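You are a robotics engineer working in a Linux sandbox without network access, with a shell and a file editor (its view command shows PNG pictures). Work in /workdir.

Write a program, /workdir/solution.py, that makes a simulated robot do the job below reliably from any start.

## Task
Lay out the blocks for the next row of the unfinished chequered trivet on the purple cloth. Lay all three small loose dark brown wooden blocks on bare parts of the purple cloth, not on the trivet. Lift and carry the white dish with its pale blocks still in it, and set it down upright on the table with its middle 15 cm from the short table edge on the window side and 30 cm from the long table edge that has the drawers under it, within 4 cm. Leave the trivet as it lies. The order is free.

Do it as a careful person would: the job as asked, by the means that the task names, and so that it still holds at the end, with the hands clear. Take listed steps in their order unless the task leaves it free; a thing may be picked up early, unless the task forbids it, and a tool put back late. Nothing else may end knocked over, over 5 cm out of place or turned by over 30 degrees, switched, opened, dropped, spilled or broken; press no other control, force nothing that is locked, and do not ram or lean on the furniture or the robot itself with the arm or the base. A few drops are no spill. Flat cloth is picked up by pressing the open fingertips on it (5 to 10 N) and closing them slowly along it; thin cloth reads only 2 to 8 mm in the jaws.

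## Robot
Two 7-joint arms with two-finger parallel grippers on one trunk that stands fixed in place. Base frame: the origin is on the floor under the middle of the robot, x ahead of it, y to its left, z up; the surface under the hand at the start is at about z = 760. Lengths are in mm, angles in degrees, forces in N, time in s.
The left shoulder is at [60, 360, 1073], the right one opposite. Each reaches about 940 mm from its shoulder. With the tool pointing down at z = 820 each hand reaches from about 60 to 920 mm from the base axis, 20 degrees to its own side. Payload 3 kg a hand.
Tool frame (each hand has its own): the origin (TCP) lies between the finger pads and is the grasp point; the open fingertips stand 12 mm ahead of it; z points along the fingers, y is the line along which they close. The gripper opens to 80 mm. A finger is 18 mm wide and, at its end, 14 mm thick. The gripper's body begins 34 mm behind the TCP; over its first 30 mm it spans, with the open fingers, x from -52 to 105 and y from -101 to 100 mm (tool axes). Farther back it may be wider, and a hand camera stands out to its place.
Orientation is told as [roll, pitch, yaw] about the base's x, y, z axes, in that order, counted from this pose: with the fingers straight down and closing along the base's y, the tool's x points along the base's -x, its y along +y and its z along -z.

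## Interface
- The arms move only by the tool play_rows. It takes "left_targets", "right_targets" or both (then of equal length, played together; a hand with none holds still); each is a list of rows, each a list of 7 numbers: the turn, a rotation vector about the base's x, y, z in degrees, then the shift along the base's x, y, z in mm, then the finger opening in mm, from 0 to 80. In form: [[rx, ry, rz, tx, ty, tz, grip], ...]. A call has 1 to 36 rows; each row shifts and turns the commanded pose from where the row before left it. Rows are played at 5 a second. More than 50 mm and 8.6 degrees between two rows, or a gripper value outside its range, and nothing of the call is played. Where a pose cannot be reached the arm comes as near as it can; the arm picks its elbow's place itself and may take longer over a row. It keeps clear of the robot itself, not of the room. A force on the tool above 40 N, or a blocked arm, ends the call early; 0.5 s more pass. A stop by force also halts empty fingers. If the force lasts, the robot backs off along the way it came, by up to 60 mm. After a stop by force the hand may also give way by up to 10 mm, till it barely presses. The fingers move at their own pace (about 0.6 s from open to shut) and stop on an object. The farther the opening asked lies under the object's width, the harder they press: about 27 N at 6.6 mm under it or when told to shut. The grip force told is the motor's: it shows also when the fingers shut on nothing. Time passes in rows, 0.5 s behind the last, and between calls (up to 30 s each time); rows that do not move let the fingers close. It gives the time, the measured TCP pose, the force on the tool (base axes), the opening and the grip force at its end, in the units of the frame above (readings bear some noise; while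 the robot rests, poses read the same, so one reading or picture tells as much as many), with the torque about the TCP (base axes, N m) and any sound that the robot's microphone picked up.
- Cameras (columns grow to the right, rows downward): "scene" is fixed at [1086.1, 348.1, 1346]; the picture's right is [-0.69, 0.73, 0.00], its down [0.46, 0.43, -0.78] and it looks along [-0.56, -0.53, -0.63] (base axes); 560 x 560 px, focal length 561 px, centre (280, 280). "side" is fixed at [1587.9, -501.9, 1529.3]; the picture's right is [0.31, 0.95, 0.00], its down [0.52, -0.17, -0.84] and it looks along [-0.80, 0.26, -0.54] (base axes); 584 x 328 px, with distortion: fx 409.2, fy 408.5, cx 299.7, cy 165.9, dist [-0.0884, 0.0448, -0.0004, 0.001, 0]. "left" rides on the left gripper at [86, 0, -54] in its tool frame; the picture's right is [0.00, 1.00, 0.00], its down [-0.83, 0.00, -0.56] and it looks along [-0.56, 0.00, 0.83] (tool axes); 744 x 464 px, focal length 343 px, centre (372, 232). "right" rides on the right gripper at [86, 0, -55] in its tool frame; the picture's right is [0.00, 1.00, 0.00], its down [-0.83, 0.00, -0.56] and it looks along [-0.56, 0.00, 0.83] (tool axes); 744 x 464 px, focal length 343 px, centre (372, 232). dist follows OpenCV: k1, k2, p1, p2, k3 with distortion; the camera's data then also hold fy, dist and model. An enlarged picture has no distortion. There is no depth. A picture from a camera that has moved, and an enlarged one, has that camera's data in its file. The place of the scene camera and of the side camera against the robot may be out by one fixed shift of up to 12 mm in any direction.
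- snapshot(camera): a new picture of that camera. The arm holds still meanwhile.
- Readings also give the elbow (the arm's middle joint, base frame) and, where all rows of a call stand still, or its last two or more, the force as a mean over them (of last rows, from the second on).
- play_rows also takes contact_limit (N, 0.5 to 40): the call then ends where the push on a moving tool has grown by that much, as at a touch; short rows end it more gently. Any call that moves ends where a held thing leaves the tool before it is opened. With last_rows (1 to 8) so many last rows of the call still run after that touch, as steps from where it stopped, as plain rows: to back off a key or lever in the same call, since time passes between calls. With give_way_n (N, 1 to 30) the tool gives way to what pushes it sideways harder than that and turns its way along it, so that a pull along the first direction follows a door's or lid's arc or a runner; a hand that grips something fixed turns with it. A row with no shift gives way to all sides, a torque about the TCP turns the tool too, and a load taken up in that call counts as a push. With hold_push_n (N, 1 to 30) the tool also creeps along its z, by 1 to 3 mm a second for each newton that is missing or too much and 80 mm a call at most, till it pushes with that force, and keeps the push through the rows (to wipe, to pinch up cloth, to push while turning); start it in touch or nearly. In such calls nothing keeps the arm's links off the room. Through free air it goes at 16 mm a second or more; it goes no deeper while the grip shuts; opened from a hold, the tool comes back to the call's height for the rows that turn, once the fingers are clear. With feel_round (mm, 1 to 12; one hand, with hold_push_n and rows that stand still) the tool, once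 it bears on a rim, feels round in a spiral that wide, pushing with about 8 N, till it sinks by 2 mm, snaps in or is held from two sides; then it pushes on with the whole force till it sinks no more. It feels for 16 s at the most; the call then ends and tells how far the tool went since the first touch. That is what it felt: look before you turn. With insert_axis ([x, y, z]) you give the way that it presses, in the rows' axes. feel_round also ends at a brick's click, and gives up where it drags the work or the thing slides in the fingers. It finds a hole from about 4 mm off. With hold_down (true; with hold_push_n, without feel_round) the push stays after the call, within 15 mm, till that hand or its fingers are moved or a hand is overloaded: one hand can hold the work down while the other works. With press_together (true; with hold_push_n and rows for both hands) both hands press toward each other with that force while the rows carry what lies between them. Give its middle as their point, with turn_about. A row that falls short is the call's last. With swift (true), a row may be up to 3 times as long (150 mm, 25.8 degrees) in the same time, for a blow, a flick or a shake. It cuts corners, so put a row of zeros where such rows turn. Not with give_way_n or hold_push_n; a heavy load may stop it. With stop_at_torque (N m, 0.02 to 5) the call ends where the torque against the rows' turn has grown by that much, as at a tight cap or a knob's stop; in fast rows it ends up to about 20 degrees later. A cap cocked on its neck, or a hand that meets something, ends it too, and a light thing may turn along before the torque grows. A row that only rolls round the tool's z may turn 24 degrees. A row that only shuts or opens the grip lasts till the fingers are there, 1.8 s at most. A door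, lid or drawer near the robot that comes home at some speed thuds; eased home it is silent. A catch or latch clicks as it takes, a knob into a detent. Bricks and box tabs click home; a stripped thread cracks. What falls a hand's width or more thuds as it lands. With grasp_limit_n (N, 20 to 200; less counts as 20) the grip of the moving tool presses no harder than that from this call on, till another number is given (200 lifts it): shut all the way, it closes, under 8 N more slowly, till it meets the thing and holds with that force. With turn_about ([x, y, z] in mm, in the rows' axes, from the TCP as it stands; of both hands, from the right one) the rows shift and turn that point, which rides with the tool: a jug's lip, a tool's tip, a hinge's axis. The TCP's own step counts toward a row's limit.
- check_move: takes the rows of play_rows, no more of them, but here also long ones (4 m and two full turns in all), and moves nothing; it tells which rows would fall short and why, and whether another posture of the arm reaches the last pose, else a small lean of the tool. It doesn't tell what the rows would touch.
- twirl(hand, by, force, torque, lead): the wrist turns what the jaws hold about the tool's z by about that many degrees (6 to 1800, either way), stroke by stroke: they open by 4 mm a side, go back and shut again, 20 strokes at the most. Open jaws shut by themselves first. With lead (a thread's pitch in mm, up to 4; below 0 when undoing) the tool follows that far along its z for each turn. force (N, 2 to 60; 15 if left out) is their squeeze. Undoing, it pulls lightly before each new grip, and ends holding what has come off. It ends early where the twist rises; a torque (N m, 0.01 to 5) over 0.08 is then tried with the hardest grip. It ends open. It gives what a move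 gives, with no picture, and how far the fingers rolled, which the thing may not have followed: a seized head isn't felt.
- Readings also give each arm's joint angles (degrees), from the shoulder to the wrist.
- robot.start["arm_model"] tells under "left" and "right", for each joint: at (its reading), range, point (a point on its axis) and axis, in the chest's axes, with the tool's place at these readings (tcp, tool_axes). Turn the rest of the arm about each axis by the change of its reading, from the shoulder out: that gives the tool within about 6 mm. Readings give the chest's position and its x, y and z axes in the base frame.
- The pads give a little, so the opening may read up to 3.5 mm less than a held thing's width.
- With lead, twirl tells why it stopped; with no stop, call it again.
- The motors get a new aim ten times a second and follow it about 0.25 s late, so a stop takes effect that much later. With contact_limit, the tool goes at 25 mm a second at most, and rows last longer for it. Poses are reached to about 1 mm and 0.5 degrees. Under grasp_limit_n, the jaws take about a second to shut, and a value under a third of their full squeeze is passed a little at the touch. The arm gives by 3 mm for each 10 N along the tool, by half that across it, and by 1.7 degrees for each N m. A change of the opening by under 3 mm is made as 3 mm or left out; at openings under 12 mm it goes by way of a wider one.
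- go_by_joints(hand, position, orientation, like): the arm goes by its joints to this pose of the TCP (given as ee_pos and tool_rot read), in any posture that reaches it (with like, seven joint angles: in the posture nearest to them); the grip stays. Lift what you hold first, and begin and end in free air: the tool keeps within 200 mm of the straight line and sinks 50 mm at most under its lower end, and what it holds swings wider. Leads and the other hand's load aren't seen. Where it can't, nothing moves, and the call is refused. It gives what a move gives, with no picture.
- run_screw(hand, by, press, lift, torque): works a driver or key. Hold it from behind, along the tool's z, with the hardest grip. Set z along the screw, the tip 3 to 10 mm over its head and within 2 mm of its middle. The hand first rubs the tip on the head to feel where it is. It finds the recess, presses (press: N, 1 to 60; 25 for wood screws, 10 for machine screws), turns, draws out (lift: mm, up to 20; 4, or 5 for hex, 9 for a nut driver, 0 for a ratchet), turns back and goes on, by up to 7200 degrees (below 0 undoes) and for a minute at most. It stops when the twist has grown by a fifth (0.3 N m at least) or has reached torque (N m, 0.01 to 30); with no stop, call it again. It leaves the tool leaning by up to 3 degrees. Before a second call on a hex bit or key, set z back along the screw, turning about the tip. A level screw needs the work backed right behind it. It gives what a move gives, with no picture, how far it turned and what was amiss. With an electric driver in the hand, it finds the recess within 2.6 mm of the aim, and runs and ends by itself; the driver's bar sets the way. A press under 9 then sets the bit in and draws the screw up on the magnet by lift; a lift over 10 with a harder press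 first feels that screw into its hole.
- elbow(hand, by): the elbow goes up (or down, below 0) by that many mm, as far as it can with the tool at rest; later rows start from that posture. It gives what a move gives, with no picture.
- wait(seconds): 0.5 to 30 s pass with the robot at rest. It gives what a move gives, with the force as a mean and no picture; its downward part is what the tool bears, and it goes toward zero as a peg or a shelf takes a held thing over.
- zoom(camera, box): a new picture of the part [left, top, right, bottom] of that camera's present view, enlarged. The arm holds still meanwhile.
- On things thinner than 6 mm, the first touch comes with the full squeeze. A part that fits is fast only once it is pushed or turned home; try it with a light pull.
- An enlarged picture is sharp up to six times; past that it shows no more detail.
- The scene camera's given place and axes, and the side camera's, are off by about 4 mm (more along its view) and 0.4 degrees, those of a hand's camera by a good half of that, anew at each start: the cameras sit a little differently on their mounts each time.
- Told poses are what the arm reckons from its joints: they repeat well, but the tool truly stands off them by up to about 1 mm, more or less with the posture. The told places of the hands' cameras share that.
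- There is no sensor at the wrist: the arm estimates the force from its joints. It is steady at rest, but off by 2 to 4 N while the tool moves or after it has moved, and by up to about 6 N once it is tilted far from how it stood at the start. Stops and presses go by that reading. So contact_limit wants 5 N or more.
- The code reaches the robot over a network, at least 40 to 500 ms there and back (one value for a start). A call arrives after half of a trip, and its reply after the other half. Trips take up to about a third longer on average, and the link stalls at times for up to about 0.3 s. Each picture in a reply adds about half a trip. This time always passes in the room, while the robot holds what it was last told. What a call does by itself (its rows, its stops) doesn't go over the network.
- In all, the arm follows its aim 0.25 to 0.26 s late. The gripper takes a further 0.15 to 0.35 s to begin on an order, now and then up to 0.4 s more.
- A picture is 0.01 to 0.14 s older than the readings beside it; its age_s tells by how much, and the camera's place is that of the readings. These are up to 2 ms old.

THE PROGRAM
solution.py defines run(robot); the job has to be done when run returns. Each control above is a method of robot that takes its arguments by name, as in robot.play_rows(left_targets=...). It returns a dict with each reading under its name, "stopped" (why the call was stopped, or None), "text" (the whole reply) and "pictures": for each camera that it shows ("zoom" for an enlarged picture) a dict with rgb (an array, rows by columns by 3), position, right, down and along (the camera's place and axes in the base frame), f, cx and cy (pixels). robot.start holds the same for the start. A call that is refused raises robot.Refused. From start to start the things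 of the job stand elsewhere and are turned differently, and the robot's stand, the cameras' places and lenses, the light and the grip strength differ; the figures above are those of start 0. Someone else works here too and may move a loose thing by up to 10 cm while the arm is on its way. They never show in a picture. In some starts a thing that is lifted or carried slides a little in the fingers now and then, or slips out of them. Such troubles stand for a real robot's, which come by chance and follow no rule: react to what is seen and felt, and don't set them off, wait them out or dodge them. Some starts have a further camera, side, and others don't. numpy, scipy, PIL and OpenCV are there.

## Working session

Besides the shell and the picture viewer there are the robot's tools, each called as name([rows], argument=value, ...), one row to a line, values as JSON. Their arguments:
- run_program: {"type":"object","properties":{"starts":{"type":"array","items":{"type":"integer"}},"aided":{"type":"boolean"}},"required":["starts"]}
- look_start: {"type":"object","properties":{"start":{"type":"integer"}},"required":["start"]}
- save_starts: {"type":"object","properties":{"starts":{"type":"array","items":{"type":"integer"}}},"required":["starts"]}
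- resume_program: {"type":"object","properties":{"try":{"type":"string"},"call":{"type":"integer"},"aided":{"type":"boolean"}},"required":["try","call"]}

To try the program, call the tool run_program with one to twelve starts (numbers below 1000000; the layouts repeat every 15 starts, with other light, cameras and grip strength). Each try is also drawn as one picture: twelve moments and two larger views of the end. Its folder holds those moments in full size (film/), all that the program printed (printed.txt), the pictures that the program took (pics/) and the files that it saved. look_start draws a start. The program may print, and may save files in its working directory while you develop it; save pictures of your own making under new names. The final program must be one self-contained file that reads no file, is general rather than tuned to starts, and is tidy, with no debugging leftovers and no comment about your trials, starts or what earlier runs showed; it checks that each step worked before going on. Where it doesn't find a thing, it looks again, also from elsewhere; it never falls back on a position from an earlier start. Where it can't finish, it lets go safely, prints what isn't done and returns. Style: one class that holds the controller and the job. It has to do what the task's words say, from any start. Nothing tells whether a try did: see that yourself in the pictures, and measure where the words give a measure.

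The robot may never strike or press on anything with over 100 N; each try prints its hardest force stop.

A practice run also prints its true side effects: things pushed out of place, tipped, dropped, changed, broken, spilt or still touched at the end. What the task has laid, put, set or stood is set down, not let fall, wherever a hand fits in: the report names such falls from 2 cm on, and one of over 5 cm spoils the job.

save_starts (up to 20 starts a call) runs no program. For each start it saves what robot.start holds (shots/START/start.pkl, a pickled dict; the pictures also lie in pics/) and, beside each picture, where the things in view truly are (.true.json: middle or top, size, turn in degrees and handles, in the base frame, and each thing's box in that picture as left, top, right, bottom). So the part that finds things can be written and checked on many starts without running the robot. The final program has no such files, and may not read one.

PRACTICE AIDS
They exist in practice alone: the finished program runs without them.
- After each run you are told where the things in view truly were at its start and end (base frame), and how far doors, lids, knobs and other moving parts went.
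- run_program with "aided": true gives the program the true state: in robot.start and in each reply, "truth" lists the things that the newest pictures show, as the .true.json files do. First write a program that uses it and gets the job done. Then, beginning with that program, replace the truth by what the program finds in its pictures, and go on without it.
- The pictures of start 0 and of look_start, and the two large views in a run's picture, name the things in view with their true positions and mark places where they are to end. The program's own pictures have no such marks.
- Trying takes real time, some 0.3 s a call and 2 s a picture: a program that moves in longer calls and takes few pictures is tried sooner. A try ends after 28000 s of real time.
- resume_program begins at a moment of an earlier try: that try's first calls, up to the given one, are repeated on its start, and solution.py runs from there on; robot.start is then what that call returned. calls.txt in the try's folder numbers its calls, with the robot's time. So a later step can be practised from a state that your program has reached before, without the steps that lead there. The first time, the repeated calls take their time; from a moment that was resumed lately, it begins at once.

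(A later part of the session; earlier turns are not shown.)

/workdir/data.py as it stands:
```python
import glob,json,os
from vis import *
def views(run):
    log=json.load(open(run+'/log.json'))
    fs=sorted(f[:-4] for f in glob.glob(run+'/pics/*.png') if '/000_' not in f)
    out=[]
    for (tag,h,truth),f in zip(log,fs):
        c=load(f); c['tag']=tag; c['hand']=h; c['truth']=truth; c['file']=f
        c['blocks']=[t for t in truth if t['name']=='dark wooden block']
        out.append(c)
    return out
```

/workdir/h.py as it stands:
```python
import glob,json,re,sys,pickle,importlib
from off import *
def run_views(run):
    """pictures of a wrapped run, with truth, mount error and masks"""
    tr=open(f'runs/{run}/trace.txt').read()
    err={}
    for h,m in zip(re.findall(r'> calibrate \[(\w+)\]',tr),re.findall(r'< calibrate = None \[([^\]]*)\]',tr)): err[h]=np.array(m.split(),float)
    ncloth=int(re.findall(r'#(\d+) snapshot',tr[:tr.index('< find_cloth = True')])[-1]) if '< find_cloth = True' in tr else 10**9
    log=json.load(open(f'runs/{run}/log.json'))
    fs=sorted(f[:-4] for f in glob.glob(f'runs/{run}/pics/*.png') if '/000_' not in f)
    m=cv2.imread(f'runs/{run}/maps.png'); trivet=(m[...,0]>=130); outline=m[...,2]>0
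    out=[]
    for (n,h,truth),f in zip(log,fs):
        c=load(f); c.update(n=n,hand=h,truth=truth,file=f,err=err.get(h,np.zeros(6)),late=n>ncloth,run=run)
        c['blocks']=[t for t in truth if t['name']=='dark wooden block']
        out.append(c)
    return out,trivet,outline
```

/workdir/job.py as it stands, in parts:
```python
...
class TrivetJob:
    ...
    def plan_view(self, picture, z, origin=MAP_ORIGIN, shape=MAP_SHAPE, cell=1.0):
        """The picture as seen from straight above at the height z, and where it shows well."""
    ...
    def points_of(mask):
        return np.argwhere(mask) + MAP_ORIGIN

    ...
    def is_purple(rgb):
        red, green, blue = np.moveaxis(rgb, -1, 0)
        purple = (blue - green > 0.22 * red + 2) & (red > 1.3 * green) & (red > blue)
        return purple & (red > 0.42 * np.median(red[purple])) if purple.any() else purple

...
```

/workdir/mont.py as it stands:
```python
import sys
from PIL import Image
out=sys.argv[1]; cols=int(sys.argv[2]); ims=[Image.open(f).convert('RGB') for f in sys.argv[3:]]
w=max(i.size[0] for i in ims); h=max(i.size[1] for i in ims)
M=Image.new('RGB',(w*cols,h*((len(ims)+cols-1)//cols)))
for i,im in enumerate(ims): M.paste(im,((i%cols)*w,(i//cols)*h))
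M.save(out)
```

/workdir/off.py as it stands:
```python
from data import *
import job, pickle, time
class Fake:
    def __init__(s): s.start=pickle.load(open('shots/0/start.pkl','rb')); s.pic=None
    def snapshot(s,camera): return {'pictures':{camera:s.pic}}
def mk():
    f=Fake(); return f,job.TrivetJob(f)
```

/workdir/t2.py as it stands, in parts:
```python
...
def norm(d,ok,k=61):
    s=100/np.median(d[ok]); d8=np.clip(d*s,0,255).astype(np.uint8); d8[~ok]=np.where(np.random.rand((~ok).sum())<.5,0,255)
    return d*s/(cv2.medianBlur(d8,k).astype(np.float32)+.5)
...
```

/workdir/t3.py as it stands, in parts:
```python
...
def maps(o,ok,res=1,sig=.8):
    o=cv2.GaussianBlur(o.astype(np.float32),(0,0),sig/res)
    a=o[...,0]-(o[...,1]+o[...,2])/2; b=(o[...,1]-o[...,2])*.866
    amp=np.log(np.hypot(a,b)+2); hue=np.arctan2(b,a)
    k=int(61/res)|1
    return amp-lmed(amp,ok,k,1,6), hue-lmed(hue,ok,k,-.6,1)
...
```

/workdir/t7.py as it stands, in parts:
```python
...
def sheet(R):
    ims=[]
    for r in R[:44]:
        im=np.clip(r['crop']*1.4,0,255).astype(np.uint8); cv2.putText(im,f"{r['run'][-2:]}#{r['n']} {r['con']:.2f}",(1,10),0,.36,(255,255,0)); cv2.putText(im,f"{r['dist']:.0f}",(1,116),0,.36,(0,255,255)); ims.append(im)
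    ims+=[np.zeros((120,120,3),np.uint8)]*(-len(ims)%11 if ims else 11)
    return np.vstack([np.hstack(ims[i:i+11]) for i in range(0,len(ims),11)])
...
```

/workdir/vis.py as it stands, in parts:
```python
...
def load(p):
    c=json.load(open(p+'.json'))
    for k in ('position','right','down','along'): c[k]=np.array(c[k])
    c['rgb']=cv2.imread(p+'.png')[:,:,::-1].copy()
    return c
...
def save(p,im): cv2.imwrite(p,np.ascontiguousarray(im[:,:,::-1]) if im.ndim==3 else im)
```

run_program(starts=[5,6,7], aided=true)

```text
start 5: the program ran to its end; ended at 359 s after 160 calls; force stops 0; side effects: none; picture: runs/010_start5/film.png
truly, at the start (base frame, mm): dark wooden block middle [898.0, 95.0, 764.0], turned -10.0 degrees; microfibre cloth middle [850.0, -95.0, 761.0], its own corners [[910.0, 15.0, 762.0], [727.0, -61.0, 762.0], [789.0, -207.0, 762.0], [974.0, -126.0, 762.0]], 100% lying open; dark wooden block middle [668.0, -36.0, 764.0], turned 53.0 degrees; dark wooden block middle [668.0, 39.0, 764.0], turned -152.0 degrees; white dish middle [750.0, -470.0, 772.0], turned 180.0 degrees; bamboo mat top [1300.0, -261.0, 760.0], turned 180.0 degrees; line spool middle [686.0, -319.0, 771.0], turned 180.0 degrees; threading needle middle [690.0, -193.0, 761.0], turned -80.0 degrees; working line middle [732.0, -118.0, 762.0]; spool line middle [745.0, -333.0, 764.0]; outer strung block middle [778.0, -102.0, 766.0], turned -48.0 degrees; pale wooden block middle [716.0, -447.0, 768.0], turned -33.0 degrees; pale wooden block middle [747.0, -444.0, 776.0], turned 7.0 degrees; block pair middle [811.0, -112.0, 766.0], turned to -0.1 degrees (shut 0.0, open 16.0); block pair middle [787.0, -67.0, 767.0], turned to -0.1 degrees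 (shut 0.0, open 16.0); pale wooden block middle [740.0, -447.0, 768.0], turned -69.0 degrees
truly, at the end (base frame, mm): dark wooden block middle [749.0, -67.0, 768.0], turned 22.0 degrees; microfibre cloth middle [849.0, -95.0, 761.0], its own corners [[910.0, 14.0, 762.0], [727.0, -61.0, 762.0], [788.0, -207.0, 762.0], [973.0, -127.0, 762.0]], 100% lying open; dark wooden block middle [797.0, -169.0, 767.0], turned 22.0 degrees; dark wooden block middle [777.0, -150.0, 767.0], turned -66.0 degrees; white dish middle [705.0, 73.0, 772.0], turned -178.0 degrees; rubber stamp middle [615.0, -600.0, 797.0], turned 180.0 degrees; ink pad middle [749.0, -620.0, 768.0], turned -90.0 degrees; line spool middle [686.0, -319.0, 771.0], turned 180.0 degrees; spool line middle [745.0, -333.0, 764.0]
truly, parts that move: block pair turns from 0 (shut) to 16 (open) degrees: -0.1 at the start, -0.1 to -0 on the way, -0 at the end; block pair turns from 0 (shut) to 16 (open) degrees: -0.1 at the start, -0.1 to -0 on the way, -0 at the end; block pair turns from 0 (shut) to 16 (open) degrees: -1.5 at the start, -1.5 to -1.5 on the way, -1.5 at the end; block pair turns from 0 (shut) to 16 (open) degrees: 0 at the start, 0 to 0 on the way, 0 at the end; block pair turns from 0 (shut) to 16 (open) degrees: -0.1 at the start, -0.1 to -0 on the way, -0 at the end; block pair turns from 0 (shut) to 16 (open) degrees: 0.1 at the start, 0.1 to 0.1 on the way, 0.1 at the end; block pair turns from 0 (shut) to 16 (open) degrees: -0.8 at the start, -0.8 to -0.8 on the way, -0.8 at the end; block pair turns from 0 (shut) to 16 (open) degrees: 0 at the start, 0 to 0 on the way, 0 at the end
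Done: the blocks lie on the cloth and the dish stands at its place.

start 6: the program ran to its end; ended at 367 s after 153 calls; force stops 0; side effects: none; picture: runs/010_start6/film.png
truly, at the start (base frame, mm): dark wooden block middle [823.0, 126.0, 764.0], turned -122.0 degrees; microfibre cloth middle [850.0, -45.0, 761.0], its own corners [[910.0, 65.0, 762.0], [727.0, -11.0, 762.0], [789.0, -157.0, 762.0], [974.0, -76.0, 762.0]], 100% lying open; dark wooden block middle [883.0, 91.0, 764.0], turned 164.0 degrees; dark wooden block middle [705.0, 163.0, 764.0], turned -37.0 degrees; white dish middle [750.0, -420.0, 772.0], turned 180.0 degrees; bamboo mat top [1300.0, -211.0, 760.0], turned 180.0 degrees; line spool middle [686.0, -269.0, 771.0], turned 180.0 degrees; threading needle middle [690.0, -143.0, 761.0], turned -80.0 degrees; spool line middle [745.0, -283.0, 764.0]; pale wooden block middle [716.0, -397.0, 768.0], turned -33.0 degrees; working line middle [732.0, -68.0, 762.0]; pale wooden block middle [747.0, -394.0, 776.0], turned 7.0 degrees; pale wooden block middle [740.0, -397.0, 768.0], turned -69.0 degrees; pale wooden block middle [753.0, -388.0, 768.0], turned -68.0 degrees; pale wooden block middle [741.0, -418.0, 776.0], turned 32.0 degrees; pale wooden block middle [736.0, -426.0, 768.0], turned -69.0 degrees
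truly, at the end (base frame, mm): dark wooden block middle [776.0, -99.0, 767.0], turned -66.0 degrees; microfibre cloth middle [850.0, -45.0, 761.0], its own corners [[910.0, 65.0, 762.0], [727.0, -12.0, 762.0], [789.0, -157.0, 762.0], [974.0, -76.0, 762.0]], 100% lying open; dark wooden block middle [747.0, -16.0, 768.0], turned -157.0 degrees; dark wooden block middle [797.0, -118.0, 767.0], turned 23.0 degrees; white dish middle [708.0, 125.0, 772.0], turned -178.0 degrees; rubber stamp middle [615.0, -550.0, 797.0], turned 180.0 degrees; ink pad middle [750.0, -570.0, 768.0], turned -90.0 degrees; line spool middle [686.0, -269.0, 771.0], turned 180.0 degrees
truly, parts that move: block pair turns from 0 (shut) to 16 (open) degrees: -0.1 at the start, -0.1 to -0 on the way, -0 at the end; block pair turns from 0 (shut) to 16 (open) degrees: -0.1 at the start, -0.1 to -0 on the way, -0 at the end; block pair turns from 0 (shut) to 16 (open) degrees: -1.5 at the start, -1.5 to -1.5 on the way, -1.5 at the end; block pair turns from 0 (shut) to 16 (open) degrees: 0 at the start, 0 to 0.1 on the way, 0.1 at the end; block pair turns from 0 (shut) to 16 (open) degrees: 0.1 at the start, 0.1 to 0.1 on the way, 0.1 at the end; block pair turns from 0 (shut) to 16 (open) degrees: 0.1 at the start, 0.1 to 0.1 on the way, 0.1 at the end; block pair turns from 0 (shut) to 16 (open) degrees: 0 at the start, 0 to 0.1 on the way, 0.1 at the end; block pair turns from 0 (shut) to 16 (open) degrees: -0.8 at the start, -0.8 to -0.8 on the way, -0.8 at the end
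Done: the blocks lie on the cloth and the dish stands at its place.

start 7: the program ran to its end; ended at 296 s after 117 calls; force stops 0; side effects: none; picture: runs/010_start7/film.png
truly, at the start (base frame, mm): dark wooden block middle [704.0, 263.0, 764.0], turned 174.0 degrees; microfibre cloth middle [850.0, 55.0, 761.0], its own corners [[910.0, 165.0, 762.0], [727.0, 89.0, 762.0], [789.0, -57.0, 762.0], [974.0, 24.0, 762.0]], 100% lying open; dark wooden block middle [675.0, 222.0, 764.0], turned -132.0 degrees; dark wooden block middle [646.0, 73.0, 764.0], turned 28.0 degrees; white dish middle [750.0, -320.0, 772.0], turned 180.0 degrees; bamboo mat top [1300.0, -111.0, 760.0], turned 180.0 degrees; line spool middle [686.0, -169.0, 771.0], turned 180.0 degrees; threading needle middle [690.0, -43.0, 761.0], turned -80.0 degrees; spool line middle [745.0, -183.0, 764.0]; pale wooden block middle [717.0, -297.0, 768.0], turned -33.0 degrees; pale wooden block middle [748.0, -294.0, 776.0], turned 7.0 degrees; pale wooden block middle [740.0, -297.0, 768.0], turned -69.0 degrees; pale wooden block middle [753.0, -288.0, 768.0], turned -68.0 degrees; pale wooden block middle [741.0, -318.0, 776.0], turned 32.0 degrees; pale wooden block middle [736.0, -326.0, 768.0], turned -69.0 degrees; pale wooden block middle [761.0, -326.0, 776.0], turned 14.0 degrees
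truly, at the end (base frame, mm): dark wooden block middle [802.0, -38.0, 768.0], turned 23.0 degrees; microfibre cloth middle [850.0, 55.0, 761.0], its own corners [[910.0, 165.0, 762.0], [728.0, 89.0, 762.0], [789.0, -57.0, 762.0], [974.0, 24.0, 762.0]], 100% lying open; dark wooden block middle [755.0, 82.0, 767.0], turned -157.0 degrees; dark wooden block middle [790.0, -2.0, 767.0], turned 23.0 degrees; white dish middle [706.0, 226.0, 772.0], turned -178.0 degrees; rubber stamp middle [615.0, -450.0, 797.0], turned 180.0 degrees; ink pad middle [750.0, -470.0, 768.0], turned -90.0 degrees; pale wooden block middle [672.0, 247.0, 768.0], turned -32.0 degrees; pale wooden block middle [703.0, 249.0, 776.0], turned 7.0 degrees; pale wooden block middle [708.0, 257.0, 768.0], turned -67.0 degrees
truly, parts that move: block pair turns from 0 (shut) to 16 (open) degrees: -0.1 at the start, -0.1 to -0 on the way, -0 at the end; block pair turns from 0 (shut) to 16 (open) degrees: -0.1 at the start, -0.1 to -0 on the way, -0 at the end; block pair turns from 0 (shut) to 16 (open) degrees: -0.1 at the start, -0.1 to -0 on the way, -0 at the end; block pair turns from 0 (shut) to 16 (open) degrees: -1.5 at the start, -1.5 to -1.5 on the way, -1.5 at the end; block pair turns from 0 (shut) to 16 (open) degrees: 0 at the start, 0 to 0.1 on the way, 0.1 at the end; block pair turns from 0 (shut) to 16 (open) degrees: 0.1 at the start, 0.1 to 0.1 on the way, 0.1 at the end; block pair turns from 0 (shut) to 16 (open) degrees: -0.1 at the start, -0.1 to -0 on the way, -0 at the end; block pair turns from 0 (shut) to 16 (open) degrees: -0.8 at the start, -0.8 to -0.8 on the way, -0.8 at the end
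Done: the blocks lie on the cloth and the dish stands at its place.
```

```bash
cd /workdir; for s in 5 6 7; do echo == $s; python tr.py 010_start$s | grep -v 'calibrate\|find_corner\|pick_block = 7\|^# >'; done; cat > last.py <<'E'
import sys,glob
from off import *
# plan view of the cloth from the last close cloth picture of each run
ims=[]
f,J=mk()
for run in sys.argv[1:]:
    fs=sorted(x[:-4] for x in glob.glob(f'runs/{run}/pics/*right.png'))
    m=cv2.imread(f'runs/{run}/maps.png') if glob.glob(f'runs/{run}/maps.png') else None
    c=load(fs[-2]); c['error']=np.zeros(6)
    rgb,seen=J.plan_view(c,762.7); p=J.points_of(J.is_purple(rgb)&seen)
    o=np.array([np.percentile(p[:,0],1)-15,np.median(p[p[:,0]<p[:,0].min()+70][:,1])-110])
    rgb,_=J.plan_view(c,767,o,(240,400),.5); im=rgb.astype(np.uint8); cv2.putText(im,run,(2,12),0,.45,(255,255,0)); ims.append(im)
ims+=[ims[0]*0]*(-len(ims)%3)
save('v/a.png',np.vstack([np.hstack(ims[i:i+3]) for i in range(0,len(ims),3)]))
E
python last.py 010_start5 010_start6 010_start7
```

```text
== 5
truth (898,95 y-10) (668,-36 y53) (668,39 y-152) (750,-470 y180)
#43 > survey [1]
#73 plan_transfer = [G(right,[667.8 -37.6 772 0 0 51 ],o27,c1), [ 796 -170 772 0 0 22.4]]
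   #86 t180.1 truth changed: (798,-169,767 y22 t3)
#88 plan_transfer = [G(right,[667.6 36.8 772 0 0 24 ],o27,c0), [ 778 -150 772 0 0 112.4]]
   #101 t209.5 truth changed: (777,-150,767 y-66 t7)
#106 plan_transfer = [G(left,[ 902 105 774.9 0 44 -204 ],o55,c51), [ 710 10 774.9 0 44 -215.5]]
   #119 t253.9 truth changed: (710,9,764 y-36 t0)
#125 plan_transfer = [G(right,[709.2 7.5 772 0 0 -33 ],o27,c3), [750 -66 772 0 0 22.4]]
   #138 t296.0 truth changed: (749,-67,768 y22 t2)
#138 choose_spot = None
#138 lay_blocks = 0
#140 plan_dish = [right, [ 671.6 -457.8 781.8 -22 0 80 ], [627.6 82.8 781.8 -22 0 80 ]]
#147 pick_dish = True
   #154 t338.2 truth changed: (705,73,772 y-178 t0)
#154 move_dish = True
#156 choose_spot = None
#156 lay_blocks = 0
#158 move_dish = True
== 6
truth (823,126 y-122) (883,91 y164) (705,163 y-37) (750,-420 y180)
#45 plan_transfer = [G(left,[704.3 163.1 772 0 0 -36 ],o27,c1), [680 50 772 0 0 -45.6]]
   #58 t131.4 truth changed: (681,49,764 y-45 t0)
#64 plan_transfer = [G(right,[679.1 48.5 772 0 0 -48 ],o27,c4), [ 796 -120 772 0 0 23.2]]
   #77 t172.2 truth changed: (797,-118,767 y23 t3)
#80 plan_transfer = [G(left,[811.9 133 772 0 0 57 ],o51,c10), [680 60 772 0 0 48]]
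   #93 t206.5 truth changed: (681,61,764 y-132 t0)
#98 plan_transfer = [G(right,[679.5 60 772 0 0 48 ],o27,c1), [ 776 -100 772 0 0 113.2]]
   #111 t245.4 truth changed: (776,-99,767 y-66 t6)
#116 plan_transfer = [G(left,[ 882.4 90.9 775 0 33 -192 ],o27,c25), [ 746 -16 775 0 33 -156.8]]
   #131 t302.8 truth changed: (747,-16,768 y-157 t5)
#131 choose_spot = None
#131 lay_blocks = 0
#133 plan_dish = [right, [ 670.5 -407 781.8 -22 0 80 ], [630 132.9 781.8 -22 0 80 ]]
#140 pick_dish = True
   #147 t345.2 truth changed: (708,125,772 y-178 t0)
#147 move_dish = True
#149 choose_spot = None
#149 lay_blocks = 0
#151 move_dish = True
== 7
truth (704,263 y174) (675,222 y-132) (646,73 y28) (750,-320 y180)
#46 plan_transfer = [G(right,[646.6 73 773.1 0 -8 27 ],o27,c4), [790 -2 773.1 0 -8 23 ]]
   #59 t134.5 truth changed: (790,-2,767 y23 t3)
#62 plan_transfer = [G(left,[673.9 220.8 772 0 0 51 ],o27,c3), [752 82 772 0 0 23]]
   #76 t176.3 truth changed: (755,82,767 y-157 t5)
#79 plan_transfer = [G(left,[703.5 262.4 775 0 33 -3 ],o27,c17), [ 802 -38 775 0 33 -157]]
   #95 t230.4 truth changed: (802,-38,768 y23 t1)
#95 choose_spot = None
#95 lay_blocks = 0
#97 plan_dish = [right, [ 673.2 -308.7 781.8 -22 0 80 ], [627.6 232.1 781.8 -22 0 80 ]]
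#104 pick_dish = True
   #111 t273.1 truth changed: (706,226,772 y-178 t0)
#111 move_dish = True
#113 choose_spot = None
#113 lay_blocks = 0
#115 move_dish = True
```

View /workdir/v/a.png

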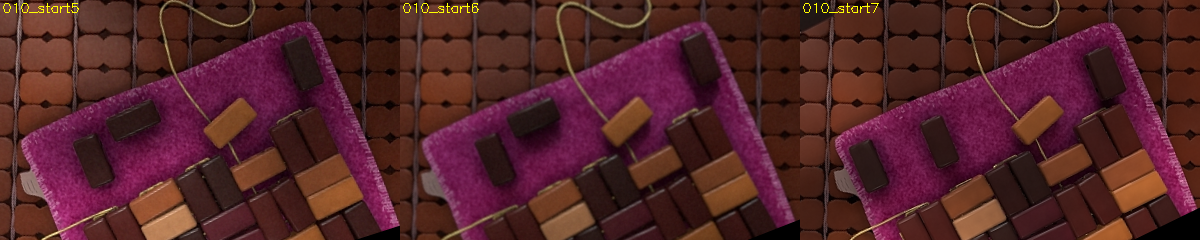

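```bash
cd /workdir; python tr.py 010_start5 2 | sed -n '/calibrate = /,/survey/p' | grep -v 'look\|truth' | tail -9 | cut -c1-120; ls runs/010_start5/pics/*.png | sed -n 21,24p | xargs python mont.py v/a.png 2;  python -c "
from PIL import Image
im=Image.open('/workdir/v/a.png'); im.resize((im.width*2//3,im.height*2//3)).save('/workdir/v/a.png')"
```

```text
#32 t77.9 left n10 [711.1, 133.4, 863.4] [0.2, 25.0, 4.2] w80.0 F[-0.5, -1.2, 0.4] M[0.29, -0.15, -0.01]
#34 t81.3 left n10 [689.1, 174.0, 863.0] [0.1, 24.9, 54.3] w80.0 F[-1.2, 0.2, 0.1] M[-0.09, -0.12, 0.33]
#35 calibrate = None [-0.1 0.2 1.1 -0 -0 -0 ]
#36 t86.3 left n17 [639.1, -16.6, 1003.5] [0.0, 24.7, -0.2] w80.0 F[0.3, -0.4, 0.5] M[-0.07, 0.02, 0.16]
#38 t88.0 left n2 [627.9, -17.2, 1006.6] [0.0, 19.8, 0.0] w80.0 F[-0.4, 0.0, -0.6] M[0.14, 0.02, 0.05]
#40 t89.8 left n1 [638.0, -16.7, 1007.0] [-0.1, 19.8, -0.1] w80.0 F[-0.3, -0.3, 0.6] M[0.02, -0.08, 0.09]
#42 t91.5 left n1 [648.3, -17.1, 1006.0] [0.0, 19.8, 0.0] w80.0 F[-0.6, -1.2, 1.2] M[0.09, -0.14, 0.08]
#43 find_corner = False [None, None]
#43 > survey [1]
```

View /workdir/v/a.png

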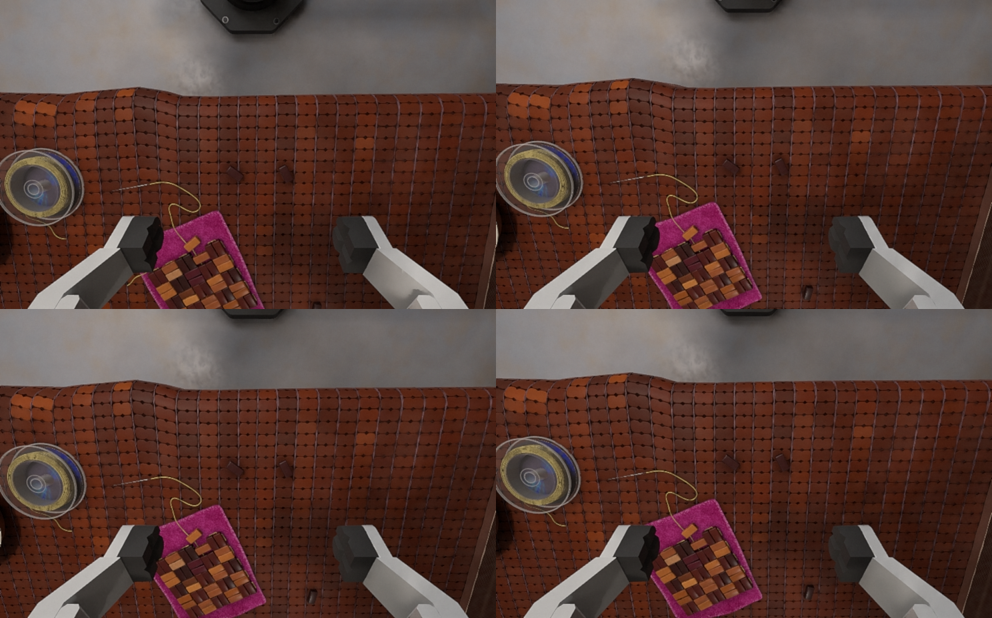

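run_program(starts=[8,9,10,11], aided=true)

```text
start 8: the program ran to its end; ended at 299 s after 125 calls; force stops 0; side effects: none; picture: runs/011_start8/film.png
truly, at the start (base frame, mm): dark wooden block middle [719.0, -71.0, 764.0], turned -136.0 degrees; microfibre cloth middle [900.0, -95.0, 761.0], its own corners [[960.0, 15.0, 762.0], [777.0, -61.0, 762.0], [839.0, -207.0, 762.0], [1024.0, -126.0, 762.0]], 100% lying open; dark wooden block middle [821.0, 29.0, 764.0], turned -146.0 degrees; dark wooden block middle [641.0, -176.0, 764.0], turned -67.0 degrees; white dish middle [800.0, -470.0, 772.0], turned 180.0 degrees; bamboo mat top [1350.0, -261.0, 760.0], turned 180.0 degrees; line spool middle [736.0, -319.0, 771.0], turned 180.0 degrees; pale wooden block middle [766.0, -447.0, 768.0], turned -33.0 degrees; spool line middle [795.0, -333.0, 764.0]; threading needle middle [740.0, -193.0, 761.0], turned -80.0 degrees; pale wooden block middle [797.0, -444.0, 776.0], turned 7.0 degrees; pale wooden block middle [790.0, -447.0, 768.0], turned -69.0 degrees; pale wooden block middle [790.0, -468.0, 776.0], turned 32.0 degrees; pale wooden block middle [803.0, -438.0, 768.0], turned -68.0 degrees; pale wooden block middle [786.0, -476.0, 768.0], turned -69.0 degrees; rubber stamp middle [665.0, -600.0, 797.0], turned 180.0 degrees
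truly, at the end (base frame, mm): dark wooden block middle [851.0, -169.0, 767.0], turned -157.0 degrees; microfibre cloth middle [900.0, -95.0, 761.0], its own corners [[960.0, 15.0, 762.0], [777.0, -61.0, 762.0], [839.0, -207.0, 762.0], [1024.0, -126.0, 762.0]], 100% lying open; dark wooden block middle [829.0, -150.0, 767.0], turned 114.0 degrees; dark wooden block middle [800.0, -68.0, 768.0], turned 23.0 degrees; white dish middle [755.0, 75.0, 772.0], turned -177.0 degrees; rubber stamp middle [665.0, -600.0, 797.0], turned 180.0 degrees; line spool middle [736.0, -319.0, 771.0], turned 180.0 degrees; ink pad middle [799.0, -620.0, 768.0], turned -90.0 degrees
truly, parts that move: block pair turns from 0 (shut) to 16 (open) degrees: 0.1 at the start, 0.1 to 0.1 on the way, 0.1 at the end; block pair turns from 0 (shut) to 16 (open) degrees: 0 at the start, 0 to 0.1 on the way, 0.1 at the end; block pair turns from 0 (shut) to 16 (open) degrees: -1.5 at the start, -1.5 to -1.5 on the way, -1.5 at the end; block pair turns from 0 (shut) to 16 (open) degrees: -0.1 at the start, -0.1 to -0 on the way, -0 at the end; block pair turns from 0 (shut) to 16 (open) degrees: -0.1 at the start, -0.1 to -0 on the way, -0 at the end; block pair turns from 0 (shut) to 16 (open) degrees: -0.1 at the start, -0.1 to -0 on the way, -0 at the end; block pair turns from 0 (shut) to 16 (open) degrees: -0.8 at the start, -0.8 to -0.8 on the way, -0.8 at the end; block pair turns from 0 (shut) to 16 (open) degrees: 0 at the start, 0 to 0.1 on the way, 0.1 at the end
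Done: the blocks lie on the cloth and the dish stands at its place.

start 9: the program ran to its end; ended at 239 s after 109 calls; force stops 0; side effects: none; picture: runs/011_start9/film.png
truly, at the start (base frame, mm): dark wooden block middle [667.0, -13.0, 764.0], turned -164.0 degrees; microfibre cloth middle [850.0, -95.0, 761.0], its own corners [[910.0, 15.0, 762.0], [727.0, -61.0, 762.0], [789.0, -207.0, 762.0], [974.0, -126.0, 762.0]], 100% lying open; dark wooden block middle [717.0, 67.0, 764.0], turned 171.0 degrees; dark wooden block middle [612.0, -80.0, 764.0], turned -113.0 degrees; white dish middle [750.0, -470.0, 772.0], turned 180.0 degrees; bamboo mat top [1300.0, -261.0, 760.0], turned 180.0 degrees; line spool middle [686.0, -319.0, 771.0], turned 180.0 degrees; spool line middle [745.0, -333.0, 764.0]; pale wooden block middle [716.0, -447.0, 768.0], turned -33.0 degrees; threading needle middle [690.0, -193.0, 761.0], turned -80.0 degrees; pale wooden block middle [747.0, -444.0, 776.0], turned 7.0 degrees; pale wooden block middle [740.0, -447.0, 768.0], turned -69.0 degrees; pale wooden block middle [740.0, -468.0, 776.0], turned 32.0 degrees; pale wooden block middle [753.0, -438.0, 768.0], turned -68.0 degrees; pale wooden block middle [736.0, -476.0, 768.0], turned -69.0 degrees; pale wooden block middle [751.0, -473.0, 768.0], turned -66.0 degrees
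truly, at the end (base frame, mm): dark wooden block middle [780.0, -152.0, 767.0], turned 113.0 degrees; microfibre cloth middle [850.0, -95.0, 761.0], its own corners [[910.0, 15.0, 762.0], [728.0, -60.0, 762.0], [788.0, -206.0, 762.0], [974.0, -126.0, 762.0]], 100% lying open; dark wooden block middle [747.0, -66.0, 768.0], turned -158.0 degrees; dark wooden block middle [799.0, -173.0, 767.0], turned -158.0 degrees; white dish middle [705.0, 77.0, 772.0], turned -177.0 degrees; rubber stamp middle [615.0, -600.0, 797.0], turned 180.0 degrees; ink pad middle [749.0, -620.0, 768.0], turned -90.0 degrees; line spool middle [686.0, -319.0, 771.0], turned 180.0 degrees; spool line middle [745.0, -333.0, 764.0]
truly, parts that move: block pair turns from 0 (shut) to 16 (open) degrees: -1.5 at the start, -1.5 to -1.5 on the way, -1.5 at the end; block pair turns from 0 (shut) to 16 (open) degrees: 0 at the start, 0 to 0.1 on the way, 0.1 at the end; block pair turns from 0 (shut) to 16 (open) degrees: -0.1 at the start, -0.1 to -0 on the way, -0 at the end; block pair turns from 0 (shut) to 16 (open) degrees: 0.1 at the start, 0.1 to 0.1 on the way, 0.1 at the end; block pair turns from 0 (shut) to 16 (open) degrees: -0.1 at the start, -0.1 to -0 on the way, -0 at the end; block pair turns from 0 (shut) to 16 (open) degrees: -0.8 at the start, -0.8 to -0.8 on the way, -0.8 at the end; block pair turns from 0 (shut) to 16 (open) degrees: 0 at the start, 0 to 0.1 on the way, 0.1 at the end; block pair turns from 0 (shut) to 16 (open) degrees: -0.1 at the start, -0.1 to -0 on the way, -0 at the end
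Done: the blocks lie on the cloth and the dish stands at its place.

start 10: the program ran to its end; ended at 258 s after 112 calls; force stops 0; side effects: none; picture: runs/011_start10/film.png
truly, at the start (base frame, mm): dark wooden block middle [708.0, 67.0, 764.0], turned -119.0 degrees; microfibre cloth middle [850.0, 5.0, 761.0], its own corners [[910.0, 115.0, 762.0], [727.0, 39.0, 762.0], [789.0, -107.0, 762.0], [974.0, -26.0, 762.0]], 100% lying open; dark wooden block middle [667.0, 130.0, 764.0], turned 124.0 degrees; dark wooden block middle [784.0, 151.0, 764.0], turned -138.0 degrees; white dish middle [750.0, -370.0, 772.0], turned 180.0 degrees; line spool middle [686.0, -219.0, 771.0], turned 180.0 degrees; pale wooden block middle [717.0, -347.0, 768.0], turned -33.0 degrees; pale wooden block middle [747.0, -344.0, 776.0], turned 7.0 degrees; spool line middle [745.0, -233.0, 764.0]; pale wooden block middle [740.0, -347.0, 768.0], turned -69.0 degrees; pale wooden block middle [741.0, -368.0, 776.0], turned 32.0 degrees; pale wooden block middle [753.0, -338.0, 768.0], turned -68.0 degrees; pale wooden block middle [736.0, -376.0, 768.0], turned -69.0 degrees; pale wooden block middle [761.0, -376.0, 776.0], turned 14.0 degrees; pale wooden block middle [751.0, -373.0, 768.0], turned -66.0 degrees; pale wooden block middle [764.0, -365.0, 768.0], turned -71.0 degrees
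truly, at the end (base frame, mm): dark wooden block middle [796.0, -68.0, 767.0], turned -157.0 degrees; microfibre cloth middle [850.0, 5.0, 761.0], its own corners [[910.0, 115.0, 762.0], [727.0, 39.0, 762.0], [789.0, -107.0, 762.0], [974.0, -26.0, 762.0]], 100% lying open; dark wooden block middle [777.0, -47.0, 767.0], turned 114.0 degrees; dark wooden block middle [748.0, 35.0, 768.0], turned -157.0 degrees; white dish middle [703.0, 167.0, 772.0], turned 176.0 degrees; rubber stamp middle [615.0, -500.0, 797.0], turned 180.0 degrees; ink pad middle [750.0, -520.0, 768.0], turned -90.0 degrees
truly, parts that move: block pair turns from 0 (shut) to 16 (open) degrees: -0.1 at the start, -0.1 to -0 on the way, -0 at the end; block pair turns from 0 (shut) to 16 (open) degrees: -0.1 at the start, -0.1 to -0 on the way, -0 at the end; block pair turns from 0 (shut) to 16 (open) degrees: -1.5 at the start, -1.5 to -1.5 on the way, -1.5 at the end; block pair turns from 0 (shut) to 16 (open) degrees: -0.1 at the start, -0.1 to -0 on the way, -0 at the end; block pair turns from 0 (shut) to 16 (open) degrees: 0 at the start, 0 to 0.1 on the way, 0.1 at the end; block pair turns from 0 (shut) to 16 (open) degrees: -0.8 at the start, -0.8 to -0.8 on the way, -0.8 at the end; block pair turns from 0 (shut) to 16 (open) degrees: 0.1 at the start, 0.1 to 0.1 on the way, 0.1 at the end; block pair turns from 0 (shut) to 16 (open) degrees: 0 at the start, 0 to 0 on the way, 0 at the end
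Done: the blocks lie on the cloth and the dish stands at its place.

start 11: the program ran to its end; ended at 353 s after 139 calls; force stops 0; side effects: none; picture: runs/011_start11/film.png
truly, at the start (base frame, mm): dark wooden block middle [677.0, 95.0, 764.0], turned 155.0 degrees; microfibre cloth middle [850.0, -95.0, 761.0], its own corners [[910.0, 15.0, 762.0], [727.0, -61.0, 762.0], [789.0, -207.0, 762.0], [974.0, -126.0, 762.0]], 100% lying open; dark wooden block middle [904.0, 63.0, 764.0], turned 100.0 degrees; dark wooden block middle [749.0, 87.0, 764.0], turned 86.0 degrees; white dish middle [750.0, -470.0, 772.0], turned 180.0 degrees; line spool middle [686.0, -319.0, 771.0], turned 180.0 degrees; threading needle middle [690.0, -193.0, 761.0], turned -80.0 degrees; working line middle [732.0, -118.0, 762.0]; pale wooden block middle [716.0, -447.0, 768.0], turned -33.0 degrees; outer strung block middle [778.0, -102.0, 766.0], turned -48.0 degrees; pale wooden block middle [747.0, -444.0, 776.0], turned 7.0 degrees; pale wooden block middle [740.0, -447.0, 768.0], turned -69.0 degrees; pale wooden block middle [753.0, -438.0, 768.0], turned -68.0 degrees; pale wooden block middle [740.0, -468.0, 776.0], turned 32.0 degrees; block pair middle [787.0, -67.0, 767.0], turned to -0.1 degrees (shut 0.0, open 16.0); block pair middle [811.0, -112.0, 766.0], turned to -0.1 degrees (shut 0.0, open 16.0)
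truly, at the end (base frame, mm): dark wooden block middle [798.0, -171.0, 767.0], turned -156.0 degrees; microfibre cloth middle [850.0, -95.0, 761.0], its own corners [[910.0, 15.0, 762.0], [727.0, -61.0, 762.0], [789.0, -207.0, 762.0], [974.0, -126.0, 762.0]], 100% lying open; dark wooden block middle [755.0, -65.0, 767.0], turned 23.0 degrees; dark wooden block middle [779.0, -147.0, 767.0], turned 113.0 degrees; white dish middle [707.0, 76.0, 772.0], turned -178.0 degrees; rubber stamp middle [615.0, -600.0, 797.0], turned 180.0 degrees; ink pad middle [749.0, -620.0, 768.0], turned -90.0 degrees; line spool middle [686.0, -319.0, 771.0], turned 180.0 degrees
truly, parts that move: block pair turns from 0 (shut) to 16 (open) degrees: -0.1 at the start, -0.1 to -0 on the way, -0 at the end; block pair turns from 0 (shut) to 16 (open) degrees: -0.1 at the start, -0.1 to -0 on the way, -0 at the end; block pair turns from 0 (shut) to 16 (open) degrees: 0.1 at the start, 0.1 to 0.1 on the way, 0.1 at the end; block pair turns from 0 (shut) to 16 (open) degrees: -1.5 at the start, -1.5 to -1.5 on the way, -1.5 at the end; block pair turns from 0 (shut) to 16 (open) degrees: 0 at the start, 0 to 0.1 on the way, 0.1 at the end; block pair turns from 0 (shut) to 16 (open) degrees: -0.1 at the start, -0.1 to -0 on the way, -0 at the end; block pair turns from 0 (shut) to 16 (open) degrees: 0.1 at the start, 0.1 to 0.1 on the way, 0.1 at the end; block pair turns from 0 (shut) to 16 (open) degrees: -0.8 at the start, -0.8 to -0.8 on the way, -0.8 at the end
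Done: the blocks lie on the cloth and the dish stands at its place.
```

```bash
cd /workdir; for s in 8 10 11; do echo == $s; python tr.py 011_start$s | grep -v 'calibrate\|find_corner = T\|pick_block = 7\|^# >\|choose_spot = None\|lay_blocks = 0\|move_dish = True'; done;  python tr.py 011_start10 2 | sed -n '/plan_dish/,/move_dish = /p' | grep '^#.* t' | cut -c1-150
```

```text
== 8
truth (719,-71 y-136) (821,29 y-146) (641,-176 y-67) (800,-470 y180)
#44 plan_transfer = [G(right,[719.5 -73.2 773.1 0 -8 45 ],o27,c5), [ 848 -170 773.1 0 -8 23 ]]
   #57 t117.7 truth changed: (851,-169,767 y-157 t2)
#60 plan_transfer = [G(right,[821.1 27 774.7 0 25 204 ],o27,c21), [ 828 -150 774.7 0 25 113 ]]
   #76 t170.9 truth changed: (829,-150,767 y114 t7)
#76 > survey [1]
#89 plan_transfer = [G(right,[ 639.7 -176.6 773.1 0 -8 -69 ],o27,c8), [800 -68 773.1 0 -8 23 ]]
   #103 t236.4 truth changed: (800,-68,768 y23 t6)
#105 plan_dish = [right, [ 721.8 -459 781.8 -22 0 80 ], [678.7 81.9 781.8 -22 0 80 ]]
#112 pick_dish = True
   #119 t277.7 truth changed: (755,75,772 y-177 t0)
== 10
truth (708,67 y-119) (667,130 y124) (784,151 y-138) (750,-370 y180)
#44 plan_transfer = [G(right,[707.5 68 773.1 0 -8 60 ],o27,c5), [796 -68 773.1 0 -8 23.3]]
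   #57 t121.7 truth changed: (796,-68,767 y-157 t4)
#59 plan_transfer = [G(right,[666.1 131.2 772 0 0 123 ],o27,c4), [776 -46 772 0 0 113.3]]
   #72 t149.4 truth changed: (778,-47,767 y114 t7)
#76 plan_transfer = [G(left,[785.2 150.3 772 0 0 42 ],o27,c3), [748 36 772 0 0 23.3]]
   #90 t195.2 truth changed: (748,35,768 y-157 t4)
#92 plan_dish = [right, [ 674.2 -342.3 781.8 -22 0 70 ], [632.5 197.1 781.8 -22 0 70 ]]
#99 pick_dish = True
   #106 t237.0 truth changed: (703,167,772 y176 t0)
== 11
truth (677,95 y155) (904,63 y100) (749,87 y86) (750,-470 y180)
#44 plan_transfer = [G(right,[677.9 93.6 772 0 0 -21 ],o27,c3), [ 798 -170 772 0 0 23]]
   #57 t129.5 truth changed: (798,-171,767 y-156 t5)
#60 plan_transfer = [G(right,[748.8 86.8 774.4 0 -21 87 ],o27,c13), [ 778 -148 774.4 0 -21 113 ]]
   #74 t177.3 truth changed: (779,-147,767 y113 t7)
#79 plan_transfer = [G(left,[ 899.9 84.6 774.9 0 44 -171 ],o80,c83), [ 710 10 774.9 0 44 -181.1]]
   #92 t224.3 truth changed: (712,10,764 y89 t0)
#98 plan_transfer = [G(right,[712.2 4.8 772 0 0 90 ],o27,c3), [752 -66 772 0 0 23]]
#100 pick_block = None
#104 plan_transfer = [G(right,[712.6 6.1 772 0 0 90 ],o27,c3), [752 -66 772 0 0 23]]
   #117 t285.1 truth changed: (755,-65,767 y23 t6)
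#119 plan_dish = [right, [ 672.7 -457.5 781.8 -22 0 80 ], [630 84.2 781.8 -22 0 80 ]]
#126 pick_dish = True
   #133 t331.3 truth changed: (707,76,772 y-178 t0)
#93 t205.1 right n18 [650.3, -333.1, 846.0] [-22.4, 0.0, 70.1] w23.0 F[1.7, -1.6, 3.5] M[0.28, 0.26, -0.08]
#95 t207.4 right n4 [665.7, -339.8, 804.9] [-21.6, 0.2, 70.0] w23.0 F[0.8, -2.2, 3.7] M[0.12, 0.23, 0.16]
#96 t210.0 right n10 [674.7, -341.7, 781.7] [-21.9, -0.2, 70.0] w23.0 F[0.8, -1.1, 3.7] M[0.23, 0.23, 0.05]
#97 t211.1 right n1 [675.9, -341.0, 784.8] [-22.9, -0.2, 70.3] w5.9 F[0.3, -0.1, 5.6] M[-0.06, -0.36, 0.1]
#98 t213.5 right n9 [675.0, -341.7, 793.4] [-35.8, -0.3, 70.0] w3.0 F[2.1, -0.3, 1.5] M[0.03, 0.36, 0.02]
#99 t215.1 right n5 [674.6, -341.3, 820.2] [-35.8, -0.3, 70.1] w3.0 F[1.5, 0.1, 0.7] M[-0.14, 0.23, -0.06]
#100 t222.4 right n34 [633.8, 198.9, 819.9] [-36.3, -0.3, 70.0] w3.0 F[1.4, -2.3, 2.6] M[0.37, 0.26, 0.08]
#101 t224.6 right n8 [632.5, 197.7, 793.5] [-35.8, 0.0, 70.0] w3.0 F[1.4, -0.6, 4.0] M[0.15, 0.46, 0.12]
#102 t227.5 right n12 [632.6, 198.7, 786.0] [-23.3, 0.0, 70.1] w5.4 F[-0.4, -0.7, 8.2] M[0.05, -0.54, 0.08]
#103 t228.9 right n1 [632.5, 198.6, 785.6] [-23.2, -0.2, 70.0] w20.0 F[2.7, -0.9, 2.7] M[0.22, 0.64, 0.07]
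#104 t230.4 right n5 [615.7, 203.8, 824.7] [-21.8, -0.1, 70.1] w20.0 F[2.5, -0.8, 1.7] M[0.15, 0.27, 0.09]
#105 t237.0 right n30 [666.0, 136.5, 964.8] [0.4, 25.0, -140.7] w20.0 F[-0.2, 0.3, 1.0] M[-0.08, -0.05, -0.08]
```

```bash
cd /workdir; cat >> t7.py <<'E'
W=sorted(N,key=lambda r:-np.linalg.norm(r['err']))[:11]
for r in W:
    c=r['crop']=r['crop'].copy()
    for xy,col in ((np.zeros(2),(0,255,0)),(-r['err'],(0,255,255))):
        box=cv2.boxPoints(((60+2*xy[1],60+2*xy[0]),(26,50),-r['angle'])); cv2.polylines(c,[np.int32(box.round())],True,col,1)
im=cv2.imread('v/a.png')[:,:,::-1]; save('v/a.png',np.vstack([im,sheet(W)]))
print([(r['run'][-2:],r['n'],r['err'].round(1).tolist()) for r in W])
E
export OMP_NUM_THREADS=1; python t7.py 010_start5 010_start6 010_start7 011_start8 011_start9 011_start10 011_start11 | cut -c1-400; grep -h -A8 '> pick_dish' runs/*/trace.txt | grep -c . ; for r in runs/0{08,09,10,11}_*; do grep -B1 '< pick_dish = True' $r/trace.txt | grep -o 'w[0-9.]* F.*'; done
```

```text
true 338 false 5 missed 3 contrast pct [0.28 0.31 0.35 0.42]
near: pos rms 2.0 max 6.1 angle rms 2.3 max 11.0
true dbg [[-0.5, -0.5, -0.47, -0.38], [0.44, 0.47, 0.91, 1.09], [0.23, 0.25, 0.62, 0.83], [0.82, 0.84, 0.97, 0.97], [0.0, 0.0, 0.0, 0.0]]
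t7 97 0.52 [-0.5   0.7   0.33  0.92  0.  ]
t8 60 0.52 [-0.5   0.62  0.38  0.95  0.  ]
t8 89 0.3 [-0.5   0.81  0.36  0.66  0.  ]
10 7 0.31 [-0.36  1.1   0.7   0.93  0.  ]
10 29 0.26 [-0.5   1.06  0.72  0.91  0.  ]
[('t7', 76, [0.8, -6.1]), ('t6', 80, [-5.0, 1.4]), ('11', 98, [0.2, -5.0]), ('t7', 95, [2.2, -4.4]), ('t6', 82, [-4.3, 2.1]), ('t7', 22, [1.8, -4.0]), ('11', 104, [0.6, -4.2]), ('t7', 31, [-1.2, -3.6]), ('t7', 33, [-1.0, -3.5]), ('t7', 76, [-1.0, -3.1]), ('t7', 113, [1.9, -2.6])]
189
w2.3 F[0.3, 0.3, -0.6] M[0.15, 0.09, -0.28]  
w2.3 F[-0.8, 2.8, -2.9] M[-0.18, -0.27, -0.13]  
w2.1 F[0.1, 0.6, -3.8] M[0.08, -0.37, 0.12]  
w2.3 F[-1.2, 2.5, -1.5] M[-0.07, -0.14, 0.04]  
w2.3 F[2.1, -0.7, -3.3] M[0.16, 0.2, -0.09]  
w2.3 F[0.7, -1.1, -0.9] M[0.07, 0.14, -0.06]  
w2.4 F[2.4, -0.9, -2.0] M[-0.17, 0.33, 0.06]  
w3.0 F[1.5, 0.1, 0.7] M[-0.14, 0.23, -0.06]  
w2.2 F[-0.3, 0.9, -2.2] M[-0.2, 0.24, 0.05]  
w2.2 F[1.3, 2.3, -1.9] M[-0.31, 0.14, -0.29]  
w2.4 F[-1.2, 1.0, -1.4] M[-0.28, -0.06, -0.31]  
```

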